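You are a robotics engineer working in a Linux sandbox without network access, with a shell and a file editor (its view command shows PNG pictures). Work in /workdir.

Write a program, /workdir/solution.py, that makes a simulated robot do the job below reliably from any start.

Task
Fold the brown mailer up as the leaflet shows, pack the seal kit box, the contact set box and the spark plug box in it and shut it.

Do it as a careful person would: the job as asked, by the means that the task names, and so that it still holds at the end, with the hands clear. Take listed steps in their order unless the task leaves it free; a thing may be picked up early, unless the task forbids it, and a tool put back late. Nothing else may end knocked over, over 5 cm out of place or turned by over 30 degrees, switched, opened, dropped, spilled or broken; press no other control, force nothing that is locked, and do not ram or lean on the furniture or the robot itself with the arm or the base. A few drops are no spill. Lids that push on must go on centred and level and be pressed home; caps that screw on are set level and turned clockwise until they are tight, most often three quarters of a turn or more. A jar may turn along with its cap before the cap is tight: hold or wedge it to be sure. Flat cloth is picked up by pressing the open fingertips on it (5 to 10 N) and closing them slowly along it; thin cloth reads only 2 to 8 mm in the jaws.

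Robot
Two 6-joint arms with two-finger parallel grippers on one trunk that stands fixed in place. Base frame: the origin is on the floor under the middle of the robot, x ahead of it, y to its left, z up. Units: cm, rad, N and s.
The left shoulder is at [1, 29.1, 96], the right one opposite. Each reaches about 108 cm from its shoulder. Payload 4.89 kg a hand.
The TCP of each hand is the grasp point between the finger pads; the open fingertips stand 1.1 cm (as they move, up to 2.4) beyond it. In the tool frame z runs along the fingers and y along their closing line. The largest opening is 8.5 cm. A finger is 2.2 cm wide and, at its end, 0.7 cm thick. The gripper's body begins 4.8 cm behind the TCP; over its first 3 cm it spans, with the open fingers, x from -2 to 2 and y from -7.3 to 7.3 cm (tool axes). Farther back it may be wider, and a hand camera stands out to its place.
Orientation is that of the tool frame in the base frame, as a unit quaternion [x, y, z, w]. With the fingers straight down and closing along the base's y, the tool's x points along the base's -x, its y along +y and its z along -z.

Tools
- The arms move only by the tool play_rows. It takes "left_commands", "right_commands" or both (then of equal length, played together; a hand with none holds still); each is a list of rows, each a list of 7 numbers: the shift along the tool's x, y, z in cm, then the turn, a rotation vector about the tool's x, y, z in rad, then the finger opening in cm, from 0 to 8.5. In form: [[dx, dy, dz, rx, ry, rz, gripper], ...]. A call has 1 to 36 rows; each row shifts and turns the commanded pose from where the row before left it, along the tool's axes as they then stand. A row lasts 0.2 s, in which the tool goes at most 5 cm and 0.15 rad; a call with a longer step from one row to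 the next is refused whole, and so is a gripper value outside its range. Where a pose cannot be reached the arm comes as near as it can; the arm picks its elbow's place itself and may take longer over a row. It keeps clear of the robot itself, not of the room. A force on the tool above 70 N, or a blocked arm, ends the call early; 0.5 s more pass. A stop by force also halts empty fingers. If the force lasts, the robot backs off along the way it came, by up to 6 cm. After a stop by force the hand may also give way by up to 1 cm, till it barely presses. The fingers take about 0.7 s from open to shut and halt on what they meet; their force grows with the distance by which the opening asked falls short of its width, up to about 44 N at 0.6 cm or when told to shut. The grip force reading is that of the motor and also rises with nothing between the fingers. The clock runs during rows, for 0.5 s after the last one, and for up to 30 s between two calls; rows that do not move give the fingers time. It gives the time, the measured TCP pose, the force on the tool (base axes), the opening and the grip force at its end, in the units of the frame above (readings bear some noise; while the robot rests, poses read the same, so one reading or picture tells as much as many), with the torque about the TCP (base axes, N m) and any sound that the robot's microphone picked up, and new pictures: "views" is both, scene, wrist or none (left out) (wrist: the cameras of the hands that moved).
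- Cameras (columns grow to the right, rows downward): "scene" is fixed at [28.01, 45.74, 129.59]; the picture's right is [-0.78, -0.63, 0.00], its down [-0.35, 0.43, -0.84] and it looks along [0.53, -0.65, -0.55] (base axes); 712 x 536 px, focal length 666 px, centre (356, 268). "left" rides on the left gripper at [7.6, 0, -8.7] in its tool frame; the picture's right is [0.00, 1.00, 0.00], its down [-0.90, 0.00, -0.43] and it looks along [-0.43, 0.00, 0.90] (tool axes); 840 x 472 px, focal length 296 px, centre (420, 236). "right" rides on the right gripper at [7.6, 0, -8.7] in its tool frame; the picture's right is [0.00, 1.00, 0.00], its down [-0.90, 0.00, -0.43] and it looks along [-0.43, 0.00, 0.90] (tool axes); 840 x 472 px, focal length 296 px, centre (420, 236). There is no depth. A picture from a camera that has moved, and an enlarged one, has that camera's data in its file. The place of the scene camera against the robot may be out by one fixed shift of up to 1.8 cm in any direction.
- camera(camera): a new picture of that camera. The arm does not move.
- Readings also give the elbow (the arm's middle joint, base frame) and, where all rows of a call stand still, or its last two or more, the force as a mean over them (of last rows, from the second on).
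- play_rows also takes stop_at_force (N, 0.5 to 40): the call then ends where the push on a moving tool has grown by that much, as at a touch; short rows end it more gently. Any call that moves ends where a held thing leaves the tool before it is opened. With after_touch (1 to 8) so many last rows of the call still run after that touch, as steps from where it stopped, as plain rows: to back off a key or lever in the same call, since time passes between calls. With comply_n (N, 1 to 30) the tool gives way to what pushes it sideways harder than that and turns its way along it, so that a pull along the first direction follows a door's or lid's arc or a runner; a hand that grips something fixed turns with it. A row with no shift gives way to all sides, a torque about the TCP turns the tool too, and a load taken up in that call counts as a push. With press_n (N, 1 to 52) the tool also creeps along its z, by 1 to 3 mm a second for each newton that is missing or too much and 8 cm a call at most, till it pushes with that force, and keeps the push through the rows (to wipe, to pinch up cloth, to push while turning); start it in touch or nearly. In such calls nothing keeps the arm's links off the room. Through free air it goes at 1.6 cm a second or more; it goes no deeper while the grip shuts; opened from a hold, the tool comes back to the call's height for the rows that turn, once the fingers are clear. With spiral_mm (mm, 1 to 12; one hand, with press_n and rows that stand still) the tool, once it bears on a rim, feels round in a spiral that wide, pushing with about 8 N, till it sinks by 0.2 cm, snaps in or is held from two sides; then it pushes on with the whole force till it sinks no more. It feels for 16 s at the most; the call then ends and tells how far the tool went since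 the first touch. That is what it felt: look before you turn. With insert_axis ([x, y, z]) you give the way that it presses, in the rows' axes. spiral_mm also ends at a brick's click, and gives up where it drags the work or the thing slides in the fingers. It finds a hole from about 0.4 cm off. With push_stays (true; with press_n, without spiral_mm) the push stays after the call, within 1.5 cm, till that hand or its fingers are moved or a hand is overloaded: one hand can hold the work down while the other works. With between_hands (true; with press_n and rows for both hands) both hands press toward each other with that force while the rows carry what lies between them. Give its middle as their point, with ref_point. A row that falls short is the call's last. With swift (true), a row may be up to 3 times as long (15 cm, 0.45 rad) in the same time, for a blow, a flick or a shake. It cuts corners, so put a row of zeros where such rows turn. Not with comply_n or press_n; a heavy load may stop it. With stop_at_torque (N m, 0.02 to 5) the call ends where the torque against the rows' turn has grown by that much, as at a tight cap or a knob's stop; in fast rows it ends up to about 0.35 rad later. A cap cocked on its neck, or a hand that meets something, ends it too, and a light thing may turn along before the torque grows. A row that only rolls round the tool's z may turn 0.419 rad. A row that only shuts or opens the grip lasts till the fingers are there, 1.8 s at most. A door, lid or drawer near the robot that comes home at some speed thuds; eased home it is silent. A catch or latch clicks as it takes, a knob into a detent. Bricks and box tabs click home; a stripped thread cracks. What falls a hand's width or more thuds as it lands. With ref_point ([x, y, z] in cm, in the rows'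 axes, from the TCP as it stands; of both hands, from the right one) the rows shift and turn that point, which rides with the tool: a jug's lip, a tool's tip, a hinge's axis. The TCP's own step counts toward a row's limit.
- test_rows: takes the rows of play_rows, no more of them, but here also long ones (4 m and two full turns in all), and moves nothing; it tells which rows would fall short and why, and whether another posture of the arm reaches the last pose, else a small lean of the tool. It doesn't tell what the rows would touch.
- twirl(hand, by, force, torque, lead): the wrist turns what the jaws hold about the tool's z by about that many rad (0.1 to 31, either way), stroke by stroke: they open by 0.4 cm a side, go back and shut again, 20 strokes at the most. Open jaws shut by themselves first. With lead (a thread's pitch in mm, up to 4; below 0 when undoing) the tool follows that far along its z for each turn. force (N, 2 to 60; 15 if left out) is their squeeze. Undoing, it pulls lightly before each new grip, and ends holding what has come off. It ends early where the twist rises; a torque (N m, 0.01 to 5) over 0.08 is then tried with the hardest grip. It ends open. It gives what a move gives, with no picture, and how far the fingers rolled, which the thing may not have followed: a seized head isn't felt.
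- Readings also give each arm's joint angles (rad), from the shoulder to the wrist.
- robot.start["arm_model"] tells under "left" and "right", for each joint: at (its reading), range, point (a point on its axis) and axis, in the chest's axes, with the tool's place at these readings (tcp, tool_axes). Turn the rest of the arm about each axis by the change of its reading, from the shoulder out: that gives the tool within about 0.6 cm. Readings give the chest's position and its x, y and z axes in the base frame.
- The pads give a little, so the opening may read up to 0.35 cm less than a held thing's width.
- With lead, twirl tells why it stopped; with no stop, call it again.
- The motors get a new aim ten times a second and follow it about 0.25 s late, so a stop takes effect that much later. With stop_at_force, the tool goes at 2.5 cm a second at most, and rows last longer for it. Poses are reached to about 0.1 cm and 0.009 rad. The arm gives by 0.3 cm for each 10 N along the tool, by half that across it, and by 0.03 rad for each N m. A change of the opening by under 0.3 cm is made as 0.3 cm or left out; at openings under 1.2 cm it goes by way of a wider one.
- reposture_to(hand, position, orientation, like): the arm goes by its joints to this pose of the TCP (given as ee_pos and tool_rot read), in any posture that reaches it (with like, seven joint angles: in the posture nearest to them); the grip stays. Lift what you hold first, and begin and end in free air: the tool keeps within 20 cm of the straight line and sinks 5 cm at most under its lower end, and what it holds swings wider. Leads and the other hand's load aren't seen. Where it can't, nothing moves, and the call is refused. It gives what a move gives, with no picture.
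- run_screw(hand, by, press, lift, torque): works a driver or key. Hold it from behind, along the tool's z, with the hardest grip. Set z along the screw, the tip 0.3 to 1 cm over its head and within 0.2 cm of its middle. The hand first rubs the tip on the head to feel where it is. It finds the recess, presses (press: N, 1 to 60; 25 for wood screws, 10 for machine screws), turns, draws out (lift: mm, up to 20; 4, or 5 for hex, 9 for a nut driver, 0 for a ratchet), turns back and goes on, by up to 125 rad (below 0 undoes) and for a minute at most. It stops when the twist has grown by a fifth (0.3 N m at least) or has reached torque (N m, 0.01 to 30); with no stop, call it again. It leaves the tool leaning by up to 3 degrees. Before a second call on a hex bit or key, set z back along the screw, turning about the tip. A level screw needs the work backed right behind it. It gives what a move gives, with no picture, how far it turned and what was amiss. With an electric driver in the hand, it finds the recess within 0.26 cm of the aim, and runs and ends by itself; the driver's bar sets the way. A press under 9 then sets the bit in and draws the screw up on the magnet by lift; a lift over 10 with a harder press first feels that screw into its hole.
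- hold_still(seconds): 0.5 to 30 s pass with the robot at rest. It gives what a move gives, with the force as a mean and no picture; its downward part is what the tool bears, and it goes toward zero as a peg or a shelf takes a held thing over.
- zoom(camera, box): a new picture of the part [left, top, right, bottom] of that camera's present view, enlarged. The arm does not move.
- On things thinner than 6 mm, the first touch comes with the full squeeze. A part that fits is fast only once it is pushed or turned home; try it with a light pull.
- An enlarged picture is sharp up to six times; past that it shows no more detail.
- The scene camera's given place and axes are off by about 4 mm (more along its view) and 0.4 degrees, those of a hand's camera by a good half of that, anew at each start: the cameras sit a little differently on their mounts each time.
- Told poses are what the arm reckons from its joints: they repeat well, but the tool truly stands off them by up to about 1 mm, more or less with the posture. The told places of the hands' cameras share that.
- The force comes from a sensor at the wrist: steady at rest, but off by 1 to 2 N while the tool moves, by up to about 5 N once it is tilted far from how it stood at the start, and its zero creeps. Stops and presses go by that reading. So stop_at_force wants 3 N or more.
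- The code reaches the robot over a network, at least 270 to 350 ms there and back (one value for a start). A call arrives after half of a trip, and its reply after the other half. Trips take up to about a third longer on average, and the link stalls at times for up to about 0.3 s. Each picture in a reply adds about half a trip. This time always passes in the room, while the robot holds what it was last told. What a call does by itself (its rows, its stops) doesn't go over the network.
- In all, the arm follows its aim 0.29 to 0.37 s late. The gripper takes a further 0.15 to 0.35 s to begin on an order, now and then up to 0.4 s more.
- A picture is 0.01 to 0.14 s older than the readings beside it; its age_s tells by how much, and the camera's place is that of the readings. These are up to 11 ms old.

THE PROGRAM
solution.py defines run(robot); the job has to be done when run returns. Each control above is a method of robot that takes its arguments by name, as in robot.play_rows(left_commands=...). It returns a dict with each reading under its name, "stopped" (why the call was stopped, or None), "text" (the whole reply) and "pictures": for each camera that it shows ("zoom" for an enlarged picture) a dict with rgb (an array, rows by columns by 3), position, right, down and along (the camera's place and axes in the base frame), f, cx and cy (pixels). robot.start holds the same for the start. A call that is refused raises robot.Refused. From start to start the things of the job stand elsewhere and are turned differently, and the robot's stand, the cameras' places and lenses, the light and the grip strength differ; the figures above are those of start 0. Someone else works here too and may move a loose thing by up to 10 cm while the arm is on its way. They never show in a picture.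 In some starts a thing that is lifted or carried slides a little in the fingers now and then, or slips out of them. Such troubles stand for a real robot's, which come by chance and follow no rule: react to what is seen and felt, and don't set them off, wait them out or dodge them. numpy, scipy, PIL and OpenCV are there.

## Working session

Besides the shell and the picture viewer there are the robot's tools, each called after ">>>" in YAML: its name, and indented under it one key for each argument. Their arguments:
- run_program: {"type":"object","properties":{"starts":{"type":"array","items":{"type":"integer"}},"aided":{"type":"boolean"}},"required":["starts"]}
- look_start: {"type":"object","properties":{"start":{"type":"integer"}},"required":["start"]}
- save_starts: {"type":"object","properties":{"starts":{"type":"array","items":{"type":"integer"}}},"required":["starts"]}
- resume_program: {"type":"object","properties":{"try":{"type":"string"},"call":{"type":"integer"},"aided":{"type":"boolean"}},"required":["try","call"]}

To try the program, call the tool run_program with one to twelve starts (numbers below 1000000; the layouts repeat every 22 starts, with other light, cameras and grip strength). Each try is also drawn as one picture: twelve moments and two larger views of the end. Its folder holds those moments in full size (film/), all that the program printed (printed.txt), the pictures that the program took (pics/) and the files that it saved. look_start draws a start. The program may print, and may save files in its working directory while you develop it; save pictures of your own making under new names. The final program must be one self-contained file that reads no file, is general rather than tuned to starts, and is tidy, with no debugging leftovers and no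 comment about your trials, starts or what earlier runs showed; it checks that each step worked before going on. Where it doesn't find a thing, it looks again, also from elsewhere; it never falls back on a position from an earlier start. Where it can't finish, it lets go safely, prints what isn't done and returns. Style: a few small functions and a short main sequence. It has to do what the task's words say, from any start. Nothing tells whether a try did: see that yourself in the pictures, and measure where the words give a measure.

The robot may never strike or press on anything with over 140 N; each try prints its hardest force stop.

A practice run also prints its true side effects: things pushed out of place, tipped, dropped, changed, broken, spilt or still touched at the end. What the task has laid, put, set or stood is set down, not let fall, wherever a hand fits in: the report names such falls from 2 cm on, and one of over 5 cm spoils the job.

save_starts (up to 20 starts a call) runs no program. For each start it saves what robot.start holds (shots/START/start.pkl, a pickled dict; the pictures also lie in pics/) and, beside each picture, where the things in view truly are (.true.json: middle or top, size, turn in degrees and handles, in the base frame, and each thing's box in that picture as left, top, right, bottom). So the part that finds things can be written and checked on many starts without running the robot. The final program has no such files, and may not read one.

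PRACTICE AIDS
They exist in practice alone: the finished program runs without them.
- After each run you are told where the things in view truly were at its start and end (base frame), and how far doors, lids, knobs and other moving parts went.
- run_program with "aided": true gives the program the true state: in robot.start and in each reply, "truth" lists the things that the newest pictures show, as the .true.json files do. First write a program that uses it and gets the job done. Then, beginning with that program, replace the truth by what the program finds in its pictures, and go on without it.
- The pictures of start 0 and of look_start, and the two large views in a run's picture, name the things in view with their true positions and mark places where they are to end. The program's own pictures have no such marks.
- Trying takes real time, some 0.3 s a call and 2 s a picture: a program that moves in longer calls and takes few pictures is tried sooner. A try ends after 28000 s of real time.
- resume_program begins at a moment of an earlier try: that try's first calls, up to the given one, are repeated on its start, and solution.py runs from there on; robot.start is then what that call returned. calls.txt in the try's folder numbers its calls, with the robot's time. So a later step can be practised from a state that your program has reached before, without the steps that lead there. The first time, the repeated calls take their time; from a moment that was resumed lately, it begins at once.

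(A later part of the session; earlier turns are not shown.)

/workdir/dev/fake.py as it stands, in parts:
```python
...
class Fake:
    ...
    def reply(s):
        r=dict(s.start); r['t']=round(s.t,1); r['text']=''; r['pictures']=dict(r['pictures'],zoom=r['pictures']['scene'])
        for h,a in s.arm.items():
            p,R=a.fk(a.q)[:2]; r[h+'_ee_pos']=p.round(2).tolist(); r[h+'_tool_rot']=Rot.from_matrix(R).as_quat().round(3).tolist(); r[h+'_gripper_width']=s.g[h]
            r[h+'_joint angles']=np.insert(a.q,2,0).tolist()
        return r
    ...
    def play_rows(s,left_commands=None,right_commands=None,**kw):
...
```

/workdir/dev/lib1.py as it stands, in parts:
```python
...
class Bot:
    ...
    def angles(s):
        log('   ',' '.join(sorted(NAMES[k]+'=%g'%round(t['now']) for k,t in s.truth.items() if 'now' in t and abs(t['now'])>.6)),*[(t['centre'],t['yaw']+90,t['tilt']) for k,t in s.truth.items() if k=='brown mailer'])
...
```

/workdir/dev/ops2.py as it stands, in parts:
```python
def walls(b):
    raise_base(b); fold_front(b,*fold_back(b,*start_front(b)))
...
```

View /tmp/m.png

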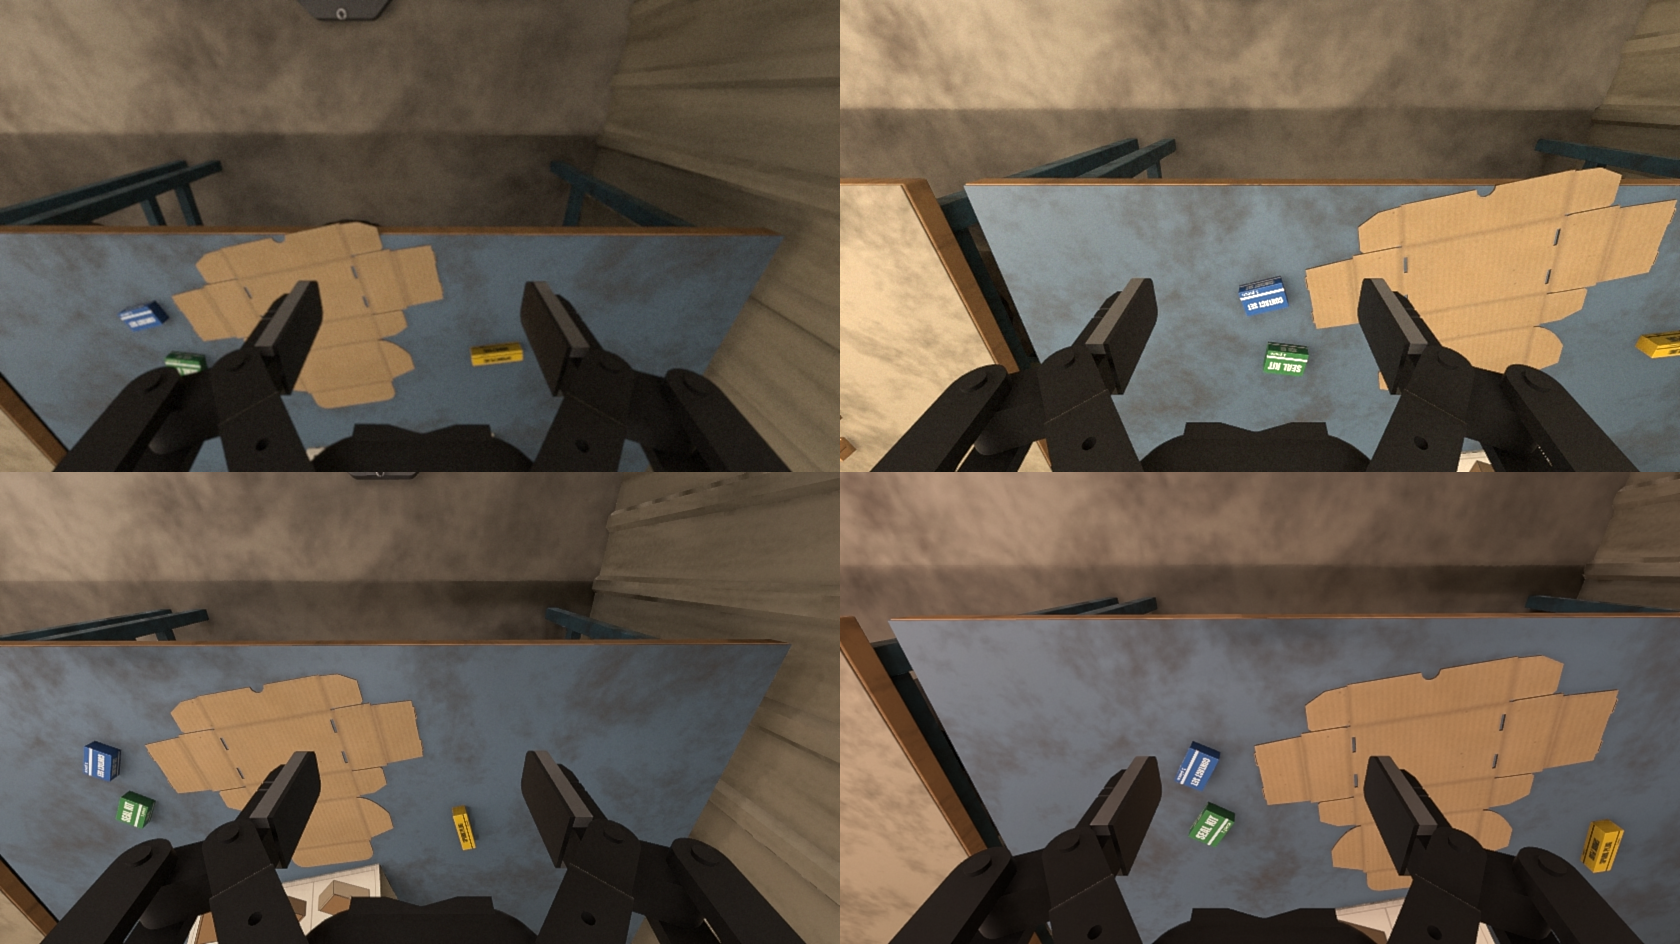

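```bash
mkdir -p /workdir/dev/f && cd /workdir/dev/f && cat > a_model.py <<'E'
"""Fold the mailer blank up, pack the three small boxes in it and shut it.

Lengths are in cm and angles in degrees. Most moves are given in the mailer's frame: its origin is on the table
under the middle of the mailer's base, u runs toward the lid, v to the left and z up. Folded card springs back, so
every crease is folded well past the angle at which it is to stay.
"""
from collections import namedtuple

import cv2
import numpy as np
from scipy.optimize import minimize
from scipy.spatial.transform import Rotation

HANDS = {"left": 1, "right": -1}
TABLE = 74.0        # height of the table top, as a first guess: the hands feel for it
BOARD = 0.3         # thickness of the card


class Trouble(Exception):
    """A step has gone wrong and has to be looked at again."""


# ---------------------------------------------------------------- geometry

def vec(*numbers):
    return np.array(numbers, float)


def sin(angle):
    return np.sin(np.radians(angle))


def cos(angle):
    return np.cos(np.radians(angle))


def wrap(angle, period=360):
    return (angle + period / 2) % period - period / 2


def blend(x, xs, *columns):
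    """Each column of values, interpolated at x."""
    return [float(np.interp(x, xs, column)) for column in columns]


def turn(axis, angle):
    return cv2.Rodrigues(vec(*axis) * np.radians(angle))[0]


def yawed(angle):
    return turn((0, 0, 1), angle)


def panels():
    """The blank's panels: name -> (parent, point on the crease, way out from the crease, outline when flat)."""
    def both(half):
        return half + [(u, -v) for u, v in reversed(half)]

    table = {"base": (None, None, None, both([(-5.65, 9.82), (5.65, 9.82)])),
             "front": ("base", (-5.65, 0), (-1, 0), both([(-11.4, 9.5), (-5.65, 9.5)])),
             "back": ("base", (5.65, 0), (1, 0), both([(5.65, 9.5), (11.4, 9.5)])),
             "lid": ("back", (11.4, 0), (1, 0), both([(11.4, 8.7), (22.4, 8.7)])),
             "tuck": ("lid", (22.4, 0), (1, 0), both([(22.4, 8.3), (25.6, 8.3), (27, 7.6), (27.6, 6.2)]))}
    ear = [(5.9, 9.5), (5.9, 14.75), (9.7, 14.75), (11.1, 12.2), (11.1, 9.5)]
    wing = [(11.65, 8.7), (12.3, 10.3), (13.6, 11.8), (15.4, 12.9), (17.5, 13.3), (20.2, 13), (21.7, 8.7)]
    for side, end in ((1, ""), (-1, "_r")):
        for name, parent, outline in (("front_ear", "front", [(-u, v) for u, v in ear]),
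                                      ("back_ear", "back", ear),
                                      ("wing", "lid", wing),
                                      ("outer", "base", [(-5.8, 9.82), (5.8, 9.82), (5.8, 15.65), (-5.8, 15.65)]),
                                      ("top", "outer" + end, [(-5.6, 15.65), (5.6, 15.65), (5.6, 16.3), (-5.6, 16.3)]),
                                      ("inner", "top" + end, [(-5.4, 16.3), (5.4, 16.3), (5.1, 21.95), (-5.1, 21.95)])):
            table[name + end] = (parent, (0, side * outline[0][1]), (0, side), [(u, side * v) for u, v in outline])
    return table


PANELS = panels()


def panel_pose(name, folds):
    """Rotation and shift that take a panel's middle plane from the flat blank to its place at these fold angles."""
    parent, crease, out, _ = PANELS[name]
    if parent is None:
        return np.eye(3), vec(0, 0, BOARD / 2)
    rot, shift = panel_pose(parent, folds)
    fold, crease = turn((out[1], -out[0], 0), folds.get(name, 0)), vec(*crease, 0)
    return rot @ fold, shift + rot @ (crease - fold @ crease)


def outside(name, u, v, **folds):
    """The place of a point on a panel's outer face, and the panel's axes (the third one points inward)."""
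    rot, shift = panel_pose(name, folds)
    return rot @ vec(u, v, -BOARD / 2) + shift, rot


def sided(name, side):
    return name if side > 0 else name + "_r"


# ---------------------------------------------------------------- waypoints

Way = namedtuple("Way", "tcp rot grip rows")
TIP = np.array([(x, y * half, z) for x in (-1.07, 1.07) for y in (-1, 1) for half, z in ((0.42, 0), (0.7, -0.4))])
FLANK = (-1.07, 0, 0)       # the edge of the shut fingertips on the side away from the camera


def tool(lean_u=0, lean_v=0, spin=0):
    """Fingers down, the hand leaning toward +u and +v. At spin 0 the jaws shut along v, the camera on the -u side."""
    return turn((-lean_v, lean_u, 0), 1) @ yawed(spin) @ np.diag([-1.0, 1, -1])


def finger_length(grip):
    """How far the fingertips stand beyond the TCP at this opening."""
    return float(np.interp(grip, [0, 2, 4.5, 6.5, 8.5], [2.36, 2.39, 2.16, 1.75, 1.08]))


def at(point, rot, grip=0, rows=1, spot=(0, 0, 0)):
    """The middle of the fingertips, or a spot given from there in the tool's axes, at this point."""
    return Way(vec(*point) - rot @ (vec(*spot) + vec(0, 0, finger_length(grip))), rot, grip, rows)


def against(point, normal, rot, gap=0, rows=1):
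    """The shut fingertips just touching the plane that has this point and normal."""
    return at(point + normal * (gap - (TIP @ rot.T @ normal).min()), rot, rows=rows)


def onto(u, v, z, rot, rows=1):
    """The lowest corner of the shut fingertips at this height."""
    return against(vec(u, v, z), vec(0, 0, 1), rot, rows=rows)


def touch(name, u, v, rot, gap=0, rows=1, **folds):
    """The shut fingertips on the outer face of a panel."""
    point, axes = outside(name, u, v, **folds)
    return against(point, -axes[:, 2], rot, gap, rows)


def press(u, v, rot, depth=1.2, height=BOARD):
    """Come down on the card and hold it: the arm gives, so that 1.2 cm too deep is about 20 N."""
    return [onto(u, v, height + 0.8, rot), onto(u, v, height, rot, 2), onto(u - 0.12 * depth, v, height - depth, rot, 2)]


def mirrored(ways):
    flip = np.diag([1.0, -1, 1])
    return [way._replace(tcp=flip @ way.tcp, rot=flip @ way.rot @ flip) for way in ways]


E
cat > b_arms.py <<'E'
# ---------------------------------------------------------------- the arms

class Arms:
    """Plays waypoints on both arms. A frame is (x, y, yaw) on the table; the default one is the mailer's."""

    def __init__(self, robot):
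        self.robot, self.reply = robot, robot.start
        self.frame = vec(0, 0, 0)
        self.table = {hand: TABLE for hand in HANDS}
        self.aim = {hand: self.reading(hand) for hand in HANDS}
        self.grip = {hand: float(np.clip(self.width(hand), 0, 8.5)) for hand in HANDS}
        self.clicks = 0

    def reading(self, hand):
        return vec(*self.reply[hand + "_ee_pos"]), Rotation.from_quat(self.reply[hand + "_tool_rot"]).as_matrix()

    def width(self, hand):
        return self.reply[hand + "_gripper_width"]

    def force(self, hand):
        return yawed(-self.frame[2]) @ vec(*self.reply[hand + "_wrist_force"])

    def rows(self, hand, ways, frame, step, swing):
        """The rows that lead from the hand's aim through these waypoints."""
        origin, axes = vec(frame[0], frame[1], self.table[hand]), yawed(frame[2])
        (place, rot), rows = self.aim[hand], []
        for way in ways:
            shift = origin + axes @ way.tcp - place
            twist = Rotation.from_matrix(rot.T @ axes @ way.rot).as_rotvec()
            count = int(max(way.rows, np.ceil(max(np.linalg.norm(shift) / step, np.linalg.norm(twist) / swing) - 1e-6)))
            for _ in range(count):
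                rows.append([float(x) for x in (*(rot.T @ shift / count), *(twist / count), way.grip)])
                rot = rot @ Rotation.from_rotvec(twist / count).as_matrix()
            place = place + shift
        self.aim[hand], self.grip[hand] = (place, rot), float(ways[-1].grip)
        return rows

    def play(self, ways, frame=None, step=4.0, swing=0.14, feel=None):
        """Play {hand: waypoints}, at most step cm and swing rad a row. With feel (N), tell whether it met something."""
        frame = self.frame if frame is None else frame
        rows = {hand: self.rows(hand, path, frame, step, swing) for hand, path in ways.items() if path}
        count = max(len(part) for part in rows.values())
        for hand, part in rows.items():
            part += [[0.0] * 6 + [self.grip[hand]]] * (count - len(part))
        for first in range(0, count, 36):
            call = {hand + "_commands": part[first:first + 36] for hand, part in rows.items()}
            if feel:
                call["stop_at_force"] = feel
            self.reply = self.robot.play_rows(views="none", **call)
            self.clicks += sum(line.count("click") for line in self.reply["text"].splitlines() if "heard" in line)
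            stopped = self.reply["stopped"]
            if stopped:
                self.aim = {hand: self.reading(hand) for hand in HANDS}
                if feel and "force" in stopped:
                    return True
                raise Trouble(stopped)
        for hand in rows:
            if np.linalg.norm(self.reading(hand)[0] - self.aim[hand][0]) > 2.5:
                self.aim[hand] = self.reading(hand)
                raise Trouble(f"the {hand} hand fell short of its aim")
        return False

    def move(self, lead=(), aide=(), side=1, **options):
        """Waypoints for the left hand (lead) and the right one (aide); on side -1, their mirror image."""
        ways = {"left": lead, "right": aide} if side > 0 else {"left": mirrored(aide), "right": mirrored(lead)}
        return self.play(ways, **options)

    def both(self, ways, **options):
        return self.move(ways, mirrored(ways), **options)

    def let_go(self):
        """Ease any grip, then draw both hands back along their fingers and up, clear of the card."""
        ways = {}
        for hand in HANDS:
            place, rot = self.aim[hand]
            grip = min(self.width(hand) + 1.5, 8.5) if self.width(hand) > 0.2 else 0
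            ways[hand] = Way(place - vec(0, 0, self.table[hand]), rot, grip, 2)
        self.play({hand: [way] for hand, way in ways.items()}, ROOM)
        for hand, way in ways.items():
            back = way.tcp - way.rot[:, 2] * np.clip(22 - way.tcp[2], 0, 9)
            ways[hand] = [way._replace(tcp=back, rows=4), way._replace(tcp=vec(*back[:2], max(back[2], 26)))]
        self.play(ways, ROOM)


ROOM = vec(0, 0, 0)


E
cat > d_fold.py <<'E'
# ---------------------------------------------------------------- folding

HOLDER = tool(0, -22, 90)
HOLD = (0, -3.3)
OVER_HOLD = at((0, -4, 10), HOLDER)
ASIDE = at((-8, 24, 16), tool())


def start_walls(job):
    """Break the creases of the back and the front wall, so that both stand up a little and can be got at.

    With the back wall held down, the front edge is lifted by friction till the base stands upright. When the base is
    pressed down again, the front wall comes to rest on the waiting finger.
    """
    arms, v = job.arms, 2
    holder, presser, pusher, bender = tool(18, -25, 90), tool(10, -30), tool(-40), tool(-42, 15)

    def edge(angle, radius, lean):
        return at((5.65 - radius * cos(angle), v, radius * sin(angle)), tool(-lean), spot=FLANK)

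    def under(angle, radius=15.8, rows=1):
        return touch_raised(angle, radius, v, pusher, rows)

    def base(angle):
        return onto(5.65 - 4.15 * cos(angle), 1, 4.15 * sin(angle) + BOARD, presser)

    def front(angle, radius=4.8):
        return touch("front", -5.65 - radius, 3, bender, front=angle)

    job.approach([at((-12.2, v, 8), tool(), spot=FLANK)], [at((8, -12, 16), tool(9, -15, 45)), onto(10.1, v, 5, holder)])
    arms.move([at((-12.2, v, 1), tool(), spot=FLANK), at((-12.2, v, -0.12), tool(), rows=4, spot=FLANK)],
              press(10.1, v, holder, 1.5))
    arms.move([at((-11.1, v, -0.12), tool(), spot=FLANK)], step=0.25)
    arms.move([edge(2, 16.72, 0), edge(5, 16.68, 5), edge(10, 16.62, 15), edge(15, 16.55, 28), edge(20, 16.5, 40)],
              step=0.5, swing=0.06)
    arms.move([under(25, 17), under(32, 16.3), under(40, 16)] + [under(a) for a in (50, 62, 74, 84, 90)]
              + [under(90, rows=2)], step=2)
    arms.move([under(70), under(50), under(30), onto(-10, 3, 0.4, tool(-42, 12))], step=3)
    arms.move(aide=[onto(10.1, v, 2, holder), onto(8, 1, 7, tool(18, -28, 45)), onto(4.5, 1, 6, presser), base(55)], step=2)
    arms.move(aide=[base(40), base(25), base(10), onto(1.35, 1, -1.2, presser, 4)], step=0.6)
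    arms.move([front(30, 5.3), front(45, 5.1), front(60, 4.9), front(75), front(85)], step=0.7)
    arms.move([front(65), front(38, 5.3), at((-14, 8, 8), bender), ASIDE], step=3)
    arms.move(aide=[onto(1.5, 1, 1.5, presser, 2), onto(0.5, -3, 12, presser)])


def touch_raised(angle, radius, v, rot, rows):
    """The fingertips under the base, where that has been raised by this angle about the back wall's crease."""
    normal = vec(-sin(angle), 0, -cos(angle))
    point = vec(5.65 - radius * cos(angle), v, BOARD / 2 + radius * sin(angle)) + normal * BOARD / 2
    return against(point, normal, rot, rows=rows)


def fold_back_wall(job):
    """Raise the lid by its wing, slide down it to the back wall and fold that nearly flat on the base."""
    arms = job.arms
    holder, lifter, upper, lower = tool(-36, -24, 10), tool(0, 35, -158), tool(14, 18, -158), tool(8, 20, -158)

    def wing(angle, behind=0):
        return at(vec(5.65 + 15.1 * cos(angle) + behind, 11.3, 15.1 * sin(angle)) + lifter[:, 2] * 2.6, lifter, spot=FLANK)

    def back(angle, radius=4.5, v=1.5, rot=lower):
        return touch("back", 5.65 + radius, v, rot, back=angle)

    job.approach([at((10, 24, 22), tool(0, 20, -120)), at((22.5, 19, 17), lifter)], [onto(-2.4, -4.5, 9, holder)])
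    arms.move([wing(18, 1.2)], press(-2.4, -3.5, holder, 1.5))
    arms.move([wing(a) for a in (22, 30, 40, 50, 60, 72, 85)]
              + [back(98, 12.5, 9.3, lifter), back(108, 11.5, 7.5, tool(8, 30, -158)), back(112, 9, 4, upper),
                 back(113, rot=upper), back(121, rot=upper)], step=1.2)
    arms.move([back(a) for a in (135, 150, 160, 172)] + [back(172)._replace(rows=3)], step=0.45)
    arms.move([back(150), back(130, rot=upper), at((7, 1.5, 4.8), upper), at((13, 6, 4), tool(8, 35, -158))], step=1.5)
    arms.move([at((15, 18, 6), tool(8, 35, -158)), at((12, 28, 14), tool(0, 10, -100)), ASIDE])
    arms.move(aide=[onto(-2.4, -3.5, 1.5, holder, 2), onto(-3.5, -6, 12, holder)])


def fold_front_wall(job):
    """Fold the front wall nearly flat on the base."""
    arms, holder, v = job.arms, tool(-8, -30), 3

    def hand(angle):
        return tool(*blend(angle, [50, 122, 165], [-42, -30, -22], [18, 24, 24]))

    def front(angle, rows=1):
        return touch("front", -10.25, v, hand(angle), rows=rows, front=angle)

    job.approach([at((-14, v + 3, 8), hand(0))], [onto(1.5, -3.5, 10, holder)])
    arms.move([at((-12.8, v, 1.8), hand(0)), front(38)], press(2.6, -1.5, holder, 1.6))
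    arms.move([front(a) for a in range(60, 151, 15)], step=0.7)
    arms.move([front(160), front(172), front(172, 3)], step=0.5)
    arms.move([front(a) for a in (150, 130, 110, 90, 70)] + [at((-13, 8, 10), hand(70))], step=2)
    arms.move([ASIDE], [onto(2.6, -1.5, 1.5, holder, 2), onto(0.5, -4, 12, holder)])


def fold_ears(job, side):
    """Fold the back ear and the front ear of one side in against their walls."""
    arms, stages = job.arms, [-30, 30, 90, 135, 175]
    leans = {"back": ([0, -5, -15, -22, -22], [48, 45, 35, 22, 15], [-10, 0, 0, 0, 0]),
             "front": ([-15, -10, 0, 8, 12], [10, 20, 30, 22, 15])}

    def hand(wall, angle):
        return tool(*blend(angle, stages, *leans[wall]))

    def ear(wall, angle, radius=3.7, height=2.2, gap=0):
        give, = blend(angle, [-35, 20, 90, 160], [0, 5, 0, -12])
        u = (5.65 + height) * (1 if wall == "back" else -1)
        return touch(wall + "_ear", u, 9.5 + radius, hand(wall, angle), gap, **{wall: 85 + give, wall + "_ear": angle})

    sweep = range(-10, 171, 15)
    job.approach([at((4, 26, 12), hand("back", 0))], [OVER_HOLD], side)
    arms.move([at((12, 20, 4), hand("back", 0)), ear("back", -52, 4.7, 1.6, 0.3)], press(*HOLD, HOLDER), side)
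    arms.move([ear("back", -30, 4.4, 1.8)] + [ear("back", a) for a in sweep], side=side, step=1.2)
    arms.move([ear("back", 150), at((1, 4.5, 3), hand("back", 170)), at((0, 5, 9), hand("back", 170)),
               at((-10, 12, 9), hand("front", -50)), ear("front", -55, 4.2, gap=0.3)], side=side, step=2.5)
    arms.move([ear("front", -30, 4.2)] + [ear("front", a) for a in sweep], side=side, step=1.2)
    arms.move([ear("front", 150), at((-1, 4.5, 3), hand("front", 170)), at((-1, 5, 10), hand("front", 170))],
              side=side, step=3)
    arms.move([ASIDE], [onto(*HOLD, 1.5, HOLDER, 2), OVER_HOLD], side)


def straighten_walls(arms, side):
    """Nudge the front and the back wall upright, so that the ears lie where the side wall rolls over them."""
    fore, hind = tool(-15, 10), tool(5, 65)

    def front(angle, rows=1):
        return touch("front", -10.2, 6, fore, rows=rows, front=angle)

    def wing(angle, v=11.9, rows=1):
        return touch("wing", 16.5, v, hind, rows=rows, back=angle, lid=-16)

    arms.move([at((-12, 12, 8), fore), front(55), front(75), front(92), front(92, 2), front(70), at((-11, 14, 9), fore),
               at((5, 22, 10), tool(0, 45)), wing(50, 17), wing(50), wing(65), wing(80), wing(94), wing(94, rows=2),
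               wing(80), wing(80, 17), at((5, 23, 10), tool(0, 30, -45))], side=side, step=3)


def lift_side(arms, side):
    """Lift the flat side flap's edge by friction, and lean the finger till it gets underneath."""
    upright = tool(0, 0, -90)

    def edge(bend, lean=0, deep=0.42, up=0):
        return at(outside("inner", 0, 21.95 - deep, top=bend / 2, inner=bend / 2)[0], tool(0, lean, -90), spot=(-1.07, 0, -up))

    arms.move([at((0, 25, 8), upright), at((0, 23, 1), upright, spot=FLANK),
               at((0, 23, -0.12), upright, rows=4, spot=FLANK)], side=side)
    arms.move([at((0, 21.55, -0.12), upright, spot=FLANK)], side=side, step=0.25)
    arms.move([edge(4), edge(12, 8, 0.25, 0.7), edge(16, 20, 0.25, 0.7), edge(20, 32, 0.25, 0.7), edge(23, 42, 0.25, 0.7)],
              side=side, step=0.5, swing=0.09)


def roll_side(job, side):
    """Raise an outer side wall, roll the inner wall down over the ears and pinch the two together."""
    arms, hand = job.arms, "left" if side > 0 else "right"

    def under(angle, radius, lean=42):
        return at((0, 9.82 + radius * cos(angle), radius * sin(angle)), tool(0, lean, -90), spot=FLANK)

    def inner(outer, bend, rot, radius):
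        return touch("inner", 0, 16.3 + radius, rot, outer=outer, top=max(bend - 14, bend / 2), inner=min(14, bend / 2))

    def jaws(v, grip, z, rows=2):
        return at((0, v + grip / 2, z), tool(), grip, rows)

    job.approach([at((-8, 20, 12), tool())], [OVER_HOLD], side)
    arms.move(aide=press(*HOLD, HOLDER), side=side)
    if job.folds[sided("outer", -side)] < 45:
        straighten_walls(arms, side)
    if job.folds[sided("outer", side)] < 20:
        lift_side(arms, side)
        arms.move([under(13, 9.8), under(22, 8.5), under(36, 8.3), under(50, 8.3, 38)], side=side, step=1)
    else:
        arms.move([at((0, 27, 10), tool(0, 42, -90)), under(4, 14), under(10, 6), under(30, 5.3)], side=side, step=2.5)
    arms.move([inner(65, 15, tool(0, 30, -80), 2.2), inner(88, 15, tool(0, 25, -55), 2.2),
               inner(90, 40, tool(0, 15, -25), 2.3), inner(90, 65, tool(0, 5), 2.6), inner(90, 82, tool(), 3.1)],
              side=side, step=1.2)
    arms.move([jaws(6.3, grip, 6.9) for grip in (1.5, 3, 4.3, 5.5, 5.5)], side=side)
    arms.move([jaws(6.3, 5.5, 5)], side=side, step=0.6)
    arms.move([jaws(6.3, 4.8, 4.4), jaws(6.3, 4.1, 3.8), jaws(6.8, 3.6, 3), jaws(7.7, 3.6, 2.9, 3)], side=side)
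    arms.move([jaws(8.15, 2.7, 2.9), jaws(8.6, 1.8, 2.9)], side=side)
    arms.move([jaws(9.5, 0, 2.9)], side=side)
    height = 2.9
    if arms.width(hand) > 1.2:      # the tabs have caught on the floor
        height = 3.6
        arms.move([jaws(9.5, 0, height, 4)], side=side)
    arms.move([jaws(8.2, 2.6, height, 3)], side=side)
    arms.move([jaws(8.2, 2.6, 10), at((0, 13, 11), tool(0, 15))], side=side)
    arms.move(press(0, 9.4, tool(0, 15), 1.1, 6.2), side=side)
    arms.move([onto(0, 9.4, 8, tool(0, 15), 2), ASIDE], [onto(*HOLD, 1.5, HOLDER, 2), OVER_HOLD], side)


E
cat > f_lid.py <<'E'
# ---------------------------------------------------------------- the lid

def edge_on(name, u, v, slant, grip, back=0, rows=1, **folds):
    """The jaws astride a panel, the fingers lying in its plane; slant is their angle to the panel's u."""
    point, axes = outside(name, u, v, **folds)
    along, shut = -axes @ vec(cos(slant), sin(slant), 0), -axes[:, 2]
    return Way(point - shut * BOARD / 2 - along * (back + 2.36), np.c_[np.cross(shut, along), shut, along], grip, rows)


def crease_flaps(job):
    """Fold the tuck while the other hand pinches the lid; then take one wing in each hand and fold both."""
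    arms, stand = job.arms, {"back": 89, "lid": job.folds["lid"]}

    def lid(grip, back=0, rows=1):
        return edge_on("lid", 19.4, 7, 62, grip, back, rows, **stand)

    def wing(angle, grip=0, back=0, rows=1):
        return edge_on("wing", 17.3, 10.2, 48, grip, back, rows, wing=angle, **stand)

    def tuck(angle):
        return touch("tuck", 26.5, 0, tool(4 - 12 * np.clip(angle / 110, 0, 1), 15), tuck=angle, **stand)

    job.approach([at((2, 14, 26), tool(4, 20)), at((13, 6, 25), tool(4, 20))],
                 mirrored([at((4, 24, 20), tool(10, 40, -60), 7), lid(7, 9)]))
    arms.move(aide=mirrored([lid(7, 0, 4)]))
    arms.move(aide=mirrored([lid(0, 0, 2)]))
    job.expect(0.15 < arms.width("right") < 0.7, "the lid is not between the jaws")
    arms.move([at((14, 0, 23), tool(4, 15)), tuck(-20)])
    arms.move([tuck(a) for a in range(0, 113, 14)], step=1.2)
    arms.move([tuck(90), tuck(60), at((6, 4, 25), tool(0, 20)), at((6, 20, 23), tool(10, 35, -50), 4),
               wing(0, 4, 8), wing(0, 4, 0, 4)], step=3)
    arms.move([wing(0, rows=2)])
    arms.move(aide=mirrored([lid(2, 0, 2)]))
    arms.move(aide=mirrored([lid(2, 3.5, 3), wing(0, 2, 1.5, 3), wing(0, 2, 0, 2)]))
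    arms.move(aide=mirrored([wing(0, rows=2)]))
    job.expect(all(0.15 < arms.width(hand) < 0.7 for hand in HANDS), "a wing is not between the jaws")
    arms.both([wing(a) for a in (15, 30, 45, 60, 75, 90)] + [wing(90, rows=3), wing(75), wing(60), wing(45)], swing=0.1)
    arms.both([wing(45, 2.5, rows=2)])
    arms.both([wing(45, 2.5, 8, 4)])


def lid_corner(angle, along, out=0, off=0, rows=1):
    """Open jaws over the crease of a wing: one finger holds the wing in, the other one lies on the lid."""
    axes = outside("lid", 0, 0, back=89, lid=angle)[1]
    point = outside("wing", 11.4 + along, 11.3, back=89, lid=angle, wing=100)[0] + vec(0, out, 0) - axes[:, 2] * off
    inward, shut = axes @ vec(0, -cos(25), sin(25)), -axes @ vec(0, sin(25), cos(25))
    fingers = inward * sin(66) - axes[:, 0] * cos(66)
    across = np.cross(shut, fingers)
    return at(point, np.c_[across, shut, fingers], 3, rows, (1.07 * np.sign(across @ inward), -1.5, 0))


def shut_lid(job):
    """Bring the lid down with the wings held in, steer the tuck in behind the front wall and press the lid home.

    The lid would spring open again, so one hand always keeps it down while the other one changes its place.
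    """
    arms, start, grip, stopper = job.arms, job.folds["lid"], 3.6, tool(16, -34, 90)

    def tuck(lid, angle, radius, lean=-25):
        point = outside("tuck", 22.4 + radius, 0, back=89, lid=lid, tuck=angle)[0]
        return at(point, tool(lean, 0, -90), grip, spot=(0, -grip / 2, 0))

    def top(lid, behind, lean, rows=1):
        point = outside("lid", 22.4 - behind, 0, back=89, lid=lid)[0]
        return at(point, tool(lean, 0, -90), grip, rows, (0, grip / 2, 0))

    def backstop(gap, z=3.5, rows=1):
        return touch("back", 5.65 + z, 0, stopper, gap, rows, back=89)

    leave = [lid_corner(58, 6.6, 2, 0.3, 2), lid_corner(58, 7, 8, 2)]
    job.approach([lid_corner(start, 9, 9)], mirrored([lid_corner(start, 9, 9)]))
    arms.both([lid_corner(start, 8.3, 3.5)])
    arms.both([lid_corner(start, 8.3)], step=0.5)
    arms.both([lid_corner(a, *blend(a, [-16, 25, 58], [8.3, 6.9, 6.6])) for a in np.linspace(start, 58, 8)[1:]]
              + [lid_corner(58, 6.6, 0.5, rows=2)], step=1, swing=0.1)
    arms.move(leave + [at((-2, 16, 20), tool(0, 20, -90), grip), at((-4, 0, 19), tool(-10, 0, -90), grip),
                       tuck(42, 56, 2.5, -16)])
    arms.move([tuck(50, 56, 2.6, -20), tuck(57, 60, 2.7)], step=0.7)
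    arms.move(aide=mirrored(leave) + [at((12, -12, 10), stopper), backstop(2.5, 5), backstop(0.1, rows=3)])
    arms.move([tuck(57, a, 2.7) for a in (78, 90, 104, 117)]
              + [tuck(63, 117, 2.7, -27), tuck(68, 115, 2.4, -27), tuck(73, 110, 2)], step=0.55)
    arms.move([top(76, 2.2, -10), top(80, 2, 0), top(86, 1.8, 3), top(93, 1.8, 3, 3)], step=0.5, swing=0.1)
    arms.move([at((-5.5, 0, 10), tool(0, 0, -90), grip, 4), at((-6, 20, 16), tool())],
              [backstop(2.5, 5, 3), at((10, -18, 14), tool(0, -10, 45))])


E
cd ..; python3 - <<'E'
import json
s=set()
for n in range(26):
    for c in ['scene','left','right']:
        for t in json.load(open(f'/workdir/shots/{n}/pics/000_{c}.true.json'))['things']:
            if 'size' in t and ('box' in t['name'] or t['name']=='brown mailer'): s.add((t['name'],tuple(t['size'])))
print(s)
E
grep -h "held\|force" ../runs/025*/log.txt ../runs/00[4-9]*/log.txt | cut -c1-220 | head; grep -h "E push\|A push\|E pry\|E lift\|A lift\|E again\|seat" ../runs/01[67]*/log.txt ../runs/02[0-5]*/log.txt | cut -c1-160
```

```text
{('contact set box', (5.8, 4.0, 1.8)), ('seal kit box', (6.0, 4.5, 1.8)), ('brown mailer', (19.6, 11.3, 0.3)), ('spark plug box', (8.8, 2.4, 2.2))}
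13 carry t 305.6 L F[0,-1,-1] R [11.2,-20.2,10.6] F[1,-1,2] 3.8 stopped in row 7 (right hand): the held thing left the tool; the comma
left_wrist_force: [0.1, 0.1, -0.2]
left_gripper_force: 0.1
right_wrist_force: [0.0, -0.7, -0.4]
right_gripper_force: 0.0
left_wrist_force: [0.0, 0.2, -0.3]
left_gripper_force: 22.5
right_wrist_force: [-0.6, -0.6, -0.9]
right_gripper_force: 0.2
call 2 t 5.7 right [68.51, -2.14, 76.51] F [1.1, -0.2, 1.5] g 0.0 stopped in row 6 (right hand): the force on the tool changed by as much as was asked; the commanded pose now lies on the row's line, as far along as the t
3 A push t 7.0 L [-12.5,2.0,-0.1] F[-8,-2,1] R F[-1,1,23] 
4 A lift t 11.1 L [-11.1,2.0,5.0] F[-11,0,3] R F[-1,1,23] 
3 A push t 7.0 L [-12.5,2.0,-0.1] F[-9,2,4] R F[-4,2,24] 
4 A lift t 11.1 L [-10.7,2.0,4.9] F[0,0,-1] R F[-4,1,24] 
6 E push t 157.1 L F[-2,-2,24] R [-0.1,-23.0,0.0] F[1,-11,4] 
7 E lift t 161.4 L F[-2,-1,24] R [-0.0,-20.8,4.6] F[-1,-2,0] 
23 E push t 195.6 L [-0.1,23.1,0.0] F[-1,9,3] R F[-3,-2,22] 
24 E lift t 199.9 L [-0.1,20.7,4.5] F[1,-1,0] R F[-3,-2,22] 
4 E push t 160.1 L F[-1,-1,24] R [0.1,-23.0,0.0] F[-2,-12,5] 
5 E pry t 162.2 L F[-1,-1,24] R [0.0,-22.8,1.6] F[0,-13,2] 
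7 E again t 165.4 L F[-1,-1,24] R [0.0,-23.0,0.0] F[0,-10,1] 
9 E lift t 169.3 L F[-2,2,24] R [0.1,-21.7,2.0] F[-4,-18,6] 
4 E push t 160.1 L F[-3,1,24] R [0.1,-23.0,0.0] F[-1,-12,5] 
5 E pry t 163.6 L F[-2,1,24] R [0.0,-19.1,5.6] F[0,-3,4] 
7 E again t 166.6 L F[-1,-2,24] R [0.0,-24.0,1.0] F[-1,2,0] 
28 E push t 207.3 L [-0.1,23.1,0.0] F[-1,10,3] R F[-3,-2,23] 
29 E pry t 210.8 L [-0.0,19.1,5.6] F[1,2,2] R F[-3,-2,23] 
31 E again t 214.1 L [-0.1,24.1,1.0] F[0,-1,0] R F[-3,-2,23] 
4 E push t 160.1 L F[-3,1,24] R [0.1,-23.0,0.0] F[-1,-12,5] 
5 E pry t 162.4 L F[-3,1,24] R [0.0,-23.6,0.9] F[0,0,0] 
7 E again t 165.2 L F[-3,1,24] R [0.0,-23.0,0.0] F[0,-8,1] 
9 E lift t 168.8 L F[-3,1,25] R [0.0,-21.7,1.0] F[-1,1,-2] 
28 E push t 206.9 L [-0.1,23.1,-0.0] F[-1,10,2] R F[-3,-2,23] 
29 E pry t 209.2 L [-0.0,23.6,0.9] F[0,-1,0] R F[-3,-2,23] 
31 E again t 212.0 L [-0.1,23.1,0.1] F[0,5,0] R F[-3,-2,23] 
33 E lift t 215.6 L [-0.1,21.7,1.0] F[0,-1,-1] R F[-3,-2,23] 
2 seat t 274.9 L [0.1,9.4,6.1] F[0,-1,18] R [0.0,-9.5,6.1] F[-1,-1,18]  heard: click, click, click, click
4 seat up t 278.0 L [-8.0,24.0,16.0] F[0,0,0] R [-8.0,-24.0,16.1] F[1,0,1] 
```

```bash
cd /workdir/dev; ls -la f; grep -h "stopped in row" ../runs/00[2-9]*/log.txt ../runs/00[2-9]*/printed.txt | cut -c1-420 | sort -u | head -4; grep -h "E \|  [a-z]" ../runs/023*/log.txt | cut -c1-130 | head -24
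```

```text
total 44
drwxr-xr-x 2 agent agent  4096 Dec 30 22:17 .
drwxr-xr-x 3 agent agent  4096 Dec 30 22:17 ..
-rw-r--r-- 1 agent agent  5785 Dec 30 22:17 a_model.py
-rw-r--r-- 1 agent agent  4314 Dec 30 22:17 b_arms.py
-rw-r--r-- 1 agent agent 10049 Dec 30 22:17 d_fold.py
-rw-r--r-- 1 agent agent  4814 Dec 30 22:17 f_lid.py
call 2 t 5.7 right [68.51, -2.14, 76.51] F [1.1, -0.2, 1.5] g 0.0 stopped in row 6 (right hand): the force on the tool changed by as much as was asked; the commanded pose now lies on the row's line, as far along as the tool got
call 20 t 35.5 left [41.7, 4.96, 76.41] F [1.0, -0.8, -0.1] g 0.0 stopped in row 6 (left hand): the force on the tool changed 
call 3 t 9.7 left [54.3, 27.15, 76.49] F [0.4, 0.1, 0.2] g 0.0 stopped in row 6 (left hand): the force on the tool changed 
call 38 t 62.2 left [85.47, 3.91, 76.48] F [0.6, -0.6, 1.1] g 0.0 stopped in row 6 (left hand): the force on the tool changed 
    back=84 beL=94 beR=93 feL=92 feR=91 front=87 lid=-15 wingL=1 wingR=1 ([66.3, 4.1, 74.1], 1.0, 0)
2  t 152.6 L [-0.2,3.2,2.1] F[1,-1,-1] R F[-4,4,-2] 
3 E reach t 157.8 L [-0.0,3.4,0.6] F[-3,1,24] R [0.0,-24.0,-0.0] F[0,-1,3] 
4 E push t 160.1 L F[-3,1,24] R [0.1,-23.0,0.0] F[-1,-12,5] 
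5 E pry t 162.4 L F[-3,1,24] R [0.0,-23.6,0.9] F[0,0,0] 
    back=84 beL=94 beR=93 feL=92 front=87 innerR=1 lid=-15 topR=1 wingL=1 ([66.3, 4.1, 74.1], 1.0, 0)
7 E again t 165.2 L F[-3,1,24] R [0.0,-23.0,0.0] F[0,-8,1] 
    back=84 beL=94 feL=92 feR=91 front=87 innerR=1 lid=-15 topR=1 wingL=1 ([66.3, 4.1, 74.1], 1.0, 0)
9 E lift t 168.8 L F[-3,1,25] R [0.0,-21.7,1.0] F[-1,1,-2] 
    back=84 beL=94 beR=93 feL=92 front=87 innerR=5 lid=-15 outerR=8 topR=5 wingL=1 ([66.3, 4.1, 74.1], 1.0, 0)
11 E under t 172.4 L F[-3,1,24] R [0.0,-16.1,5.7] F[-1,-1,-1] 
    back=84 beL=94 beR=93 feL=92 feR=91 front=87 outerR=50 topR=2 wingR=1 ([66.3, 4.1, 74.1], 1.0, 0)
13 E raise t 177.4 L F[-3,1,24] R [0.0,-6.2,6.9] F[1,-2,2] 
    back=84 beL=94 beR=93 feL=92 feR=92 front=87 innerR=11 lid=-15 outerR=90 topR=68 wingR=1 ([66.3, 4.1, 74.1], 1.0, 0)
15 E open t 181.1 L F[-3,1,24] R [0.0,-9.1,7.0] F[1,0,2] 5.57 
    back=84 beL=94 beR=93 feL=92 feR=91 front=87 innerR=9 outerR=82 topR=79 wingR=1 ([66.3, 4.1, 74.1], 1.0, 0)
17 E down t 183.5 L F[-2,1,24] R [0.0,-8.9,5.3] F[0,2,5] 5.6 
    back=85 beL=94 beR=95 feL=92 feR=91 front=87 innerR=30 outerR=83 topR=80 wingR=1 ([66.3, 4.1, 74.1], 1.0, 0)
19 E in t 186.9 L F[-3,1,24] R [-0.0,-9.4,2.8] F[1,3,0] 3.48 
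    back=85 beL=94 beR=89 feL=92 feR=89 front=87 innerR=64 outerR=88 topR=90 wingR=1 ([66.3, 4.1, 74.1], 1.0, 0)
21 E pinch t 190.6 L F[-2,1,24] R [-0.1,-9.5,3.0] F[-1,-2,4] 0.91 
    back=85 beL=94 beR=90 feL=92 feR=90 front=87 innerR=110 outerR=90 topR=71 wingR=1 ([66.3, 4.1, 74.1], 1.0, 0)
23 E let go t 194.2 L F[-2,1,24] R [-0.0,-9.5,2.9] F[0,0,1] 2.6 
24 E leave t 196.9 L F[-2,0,24] R [-8.0,-24.0,16.1] F[2,1,1] 
```

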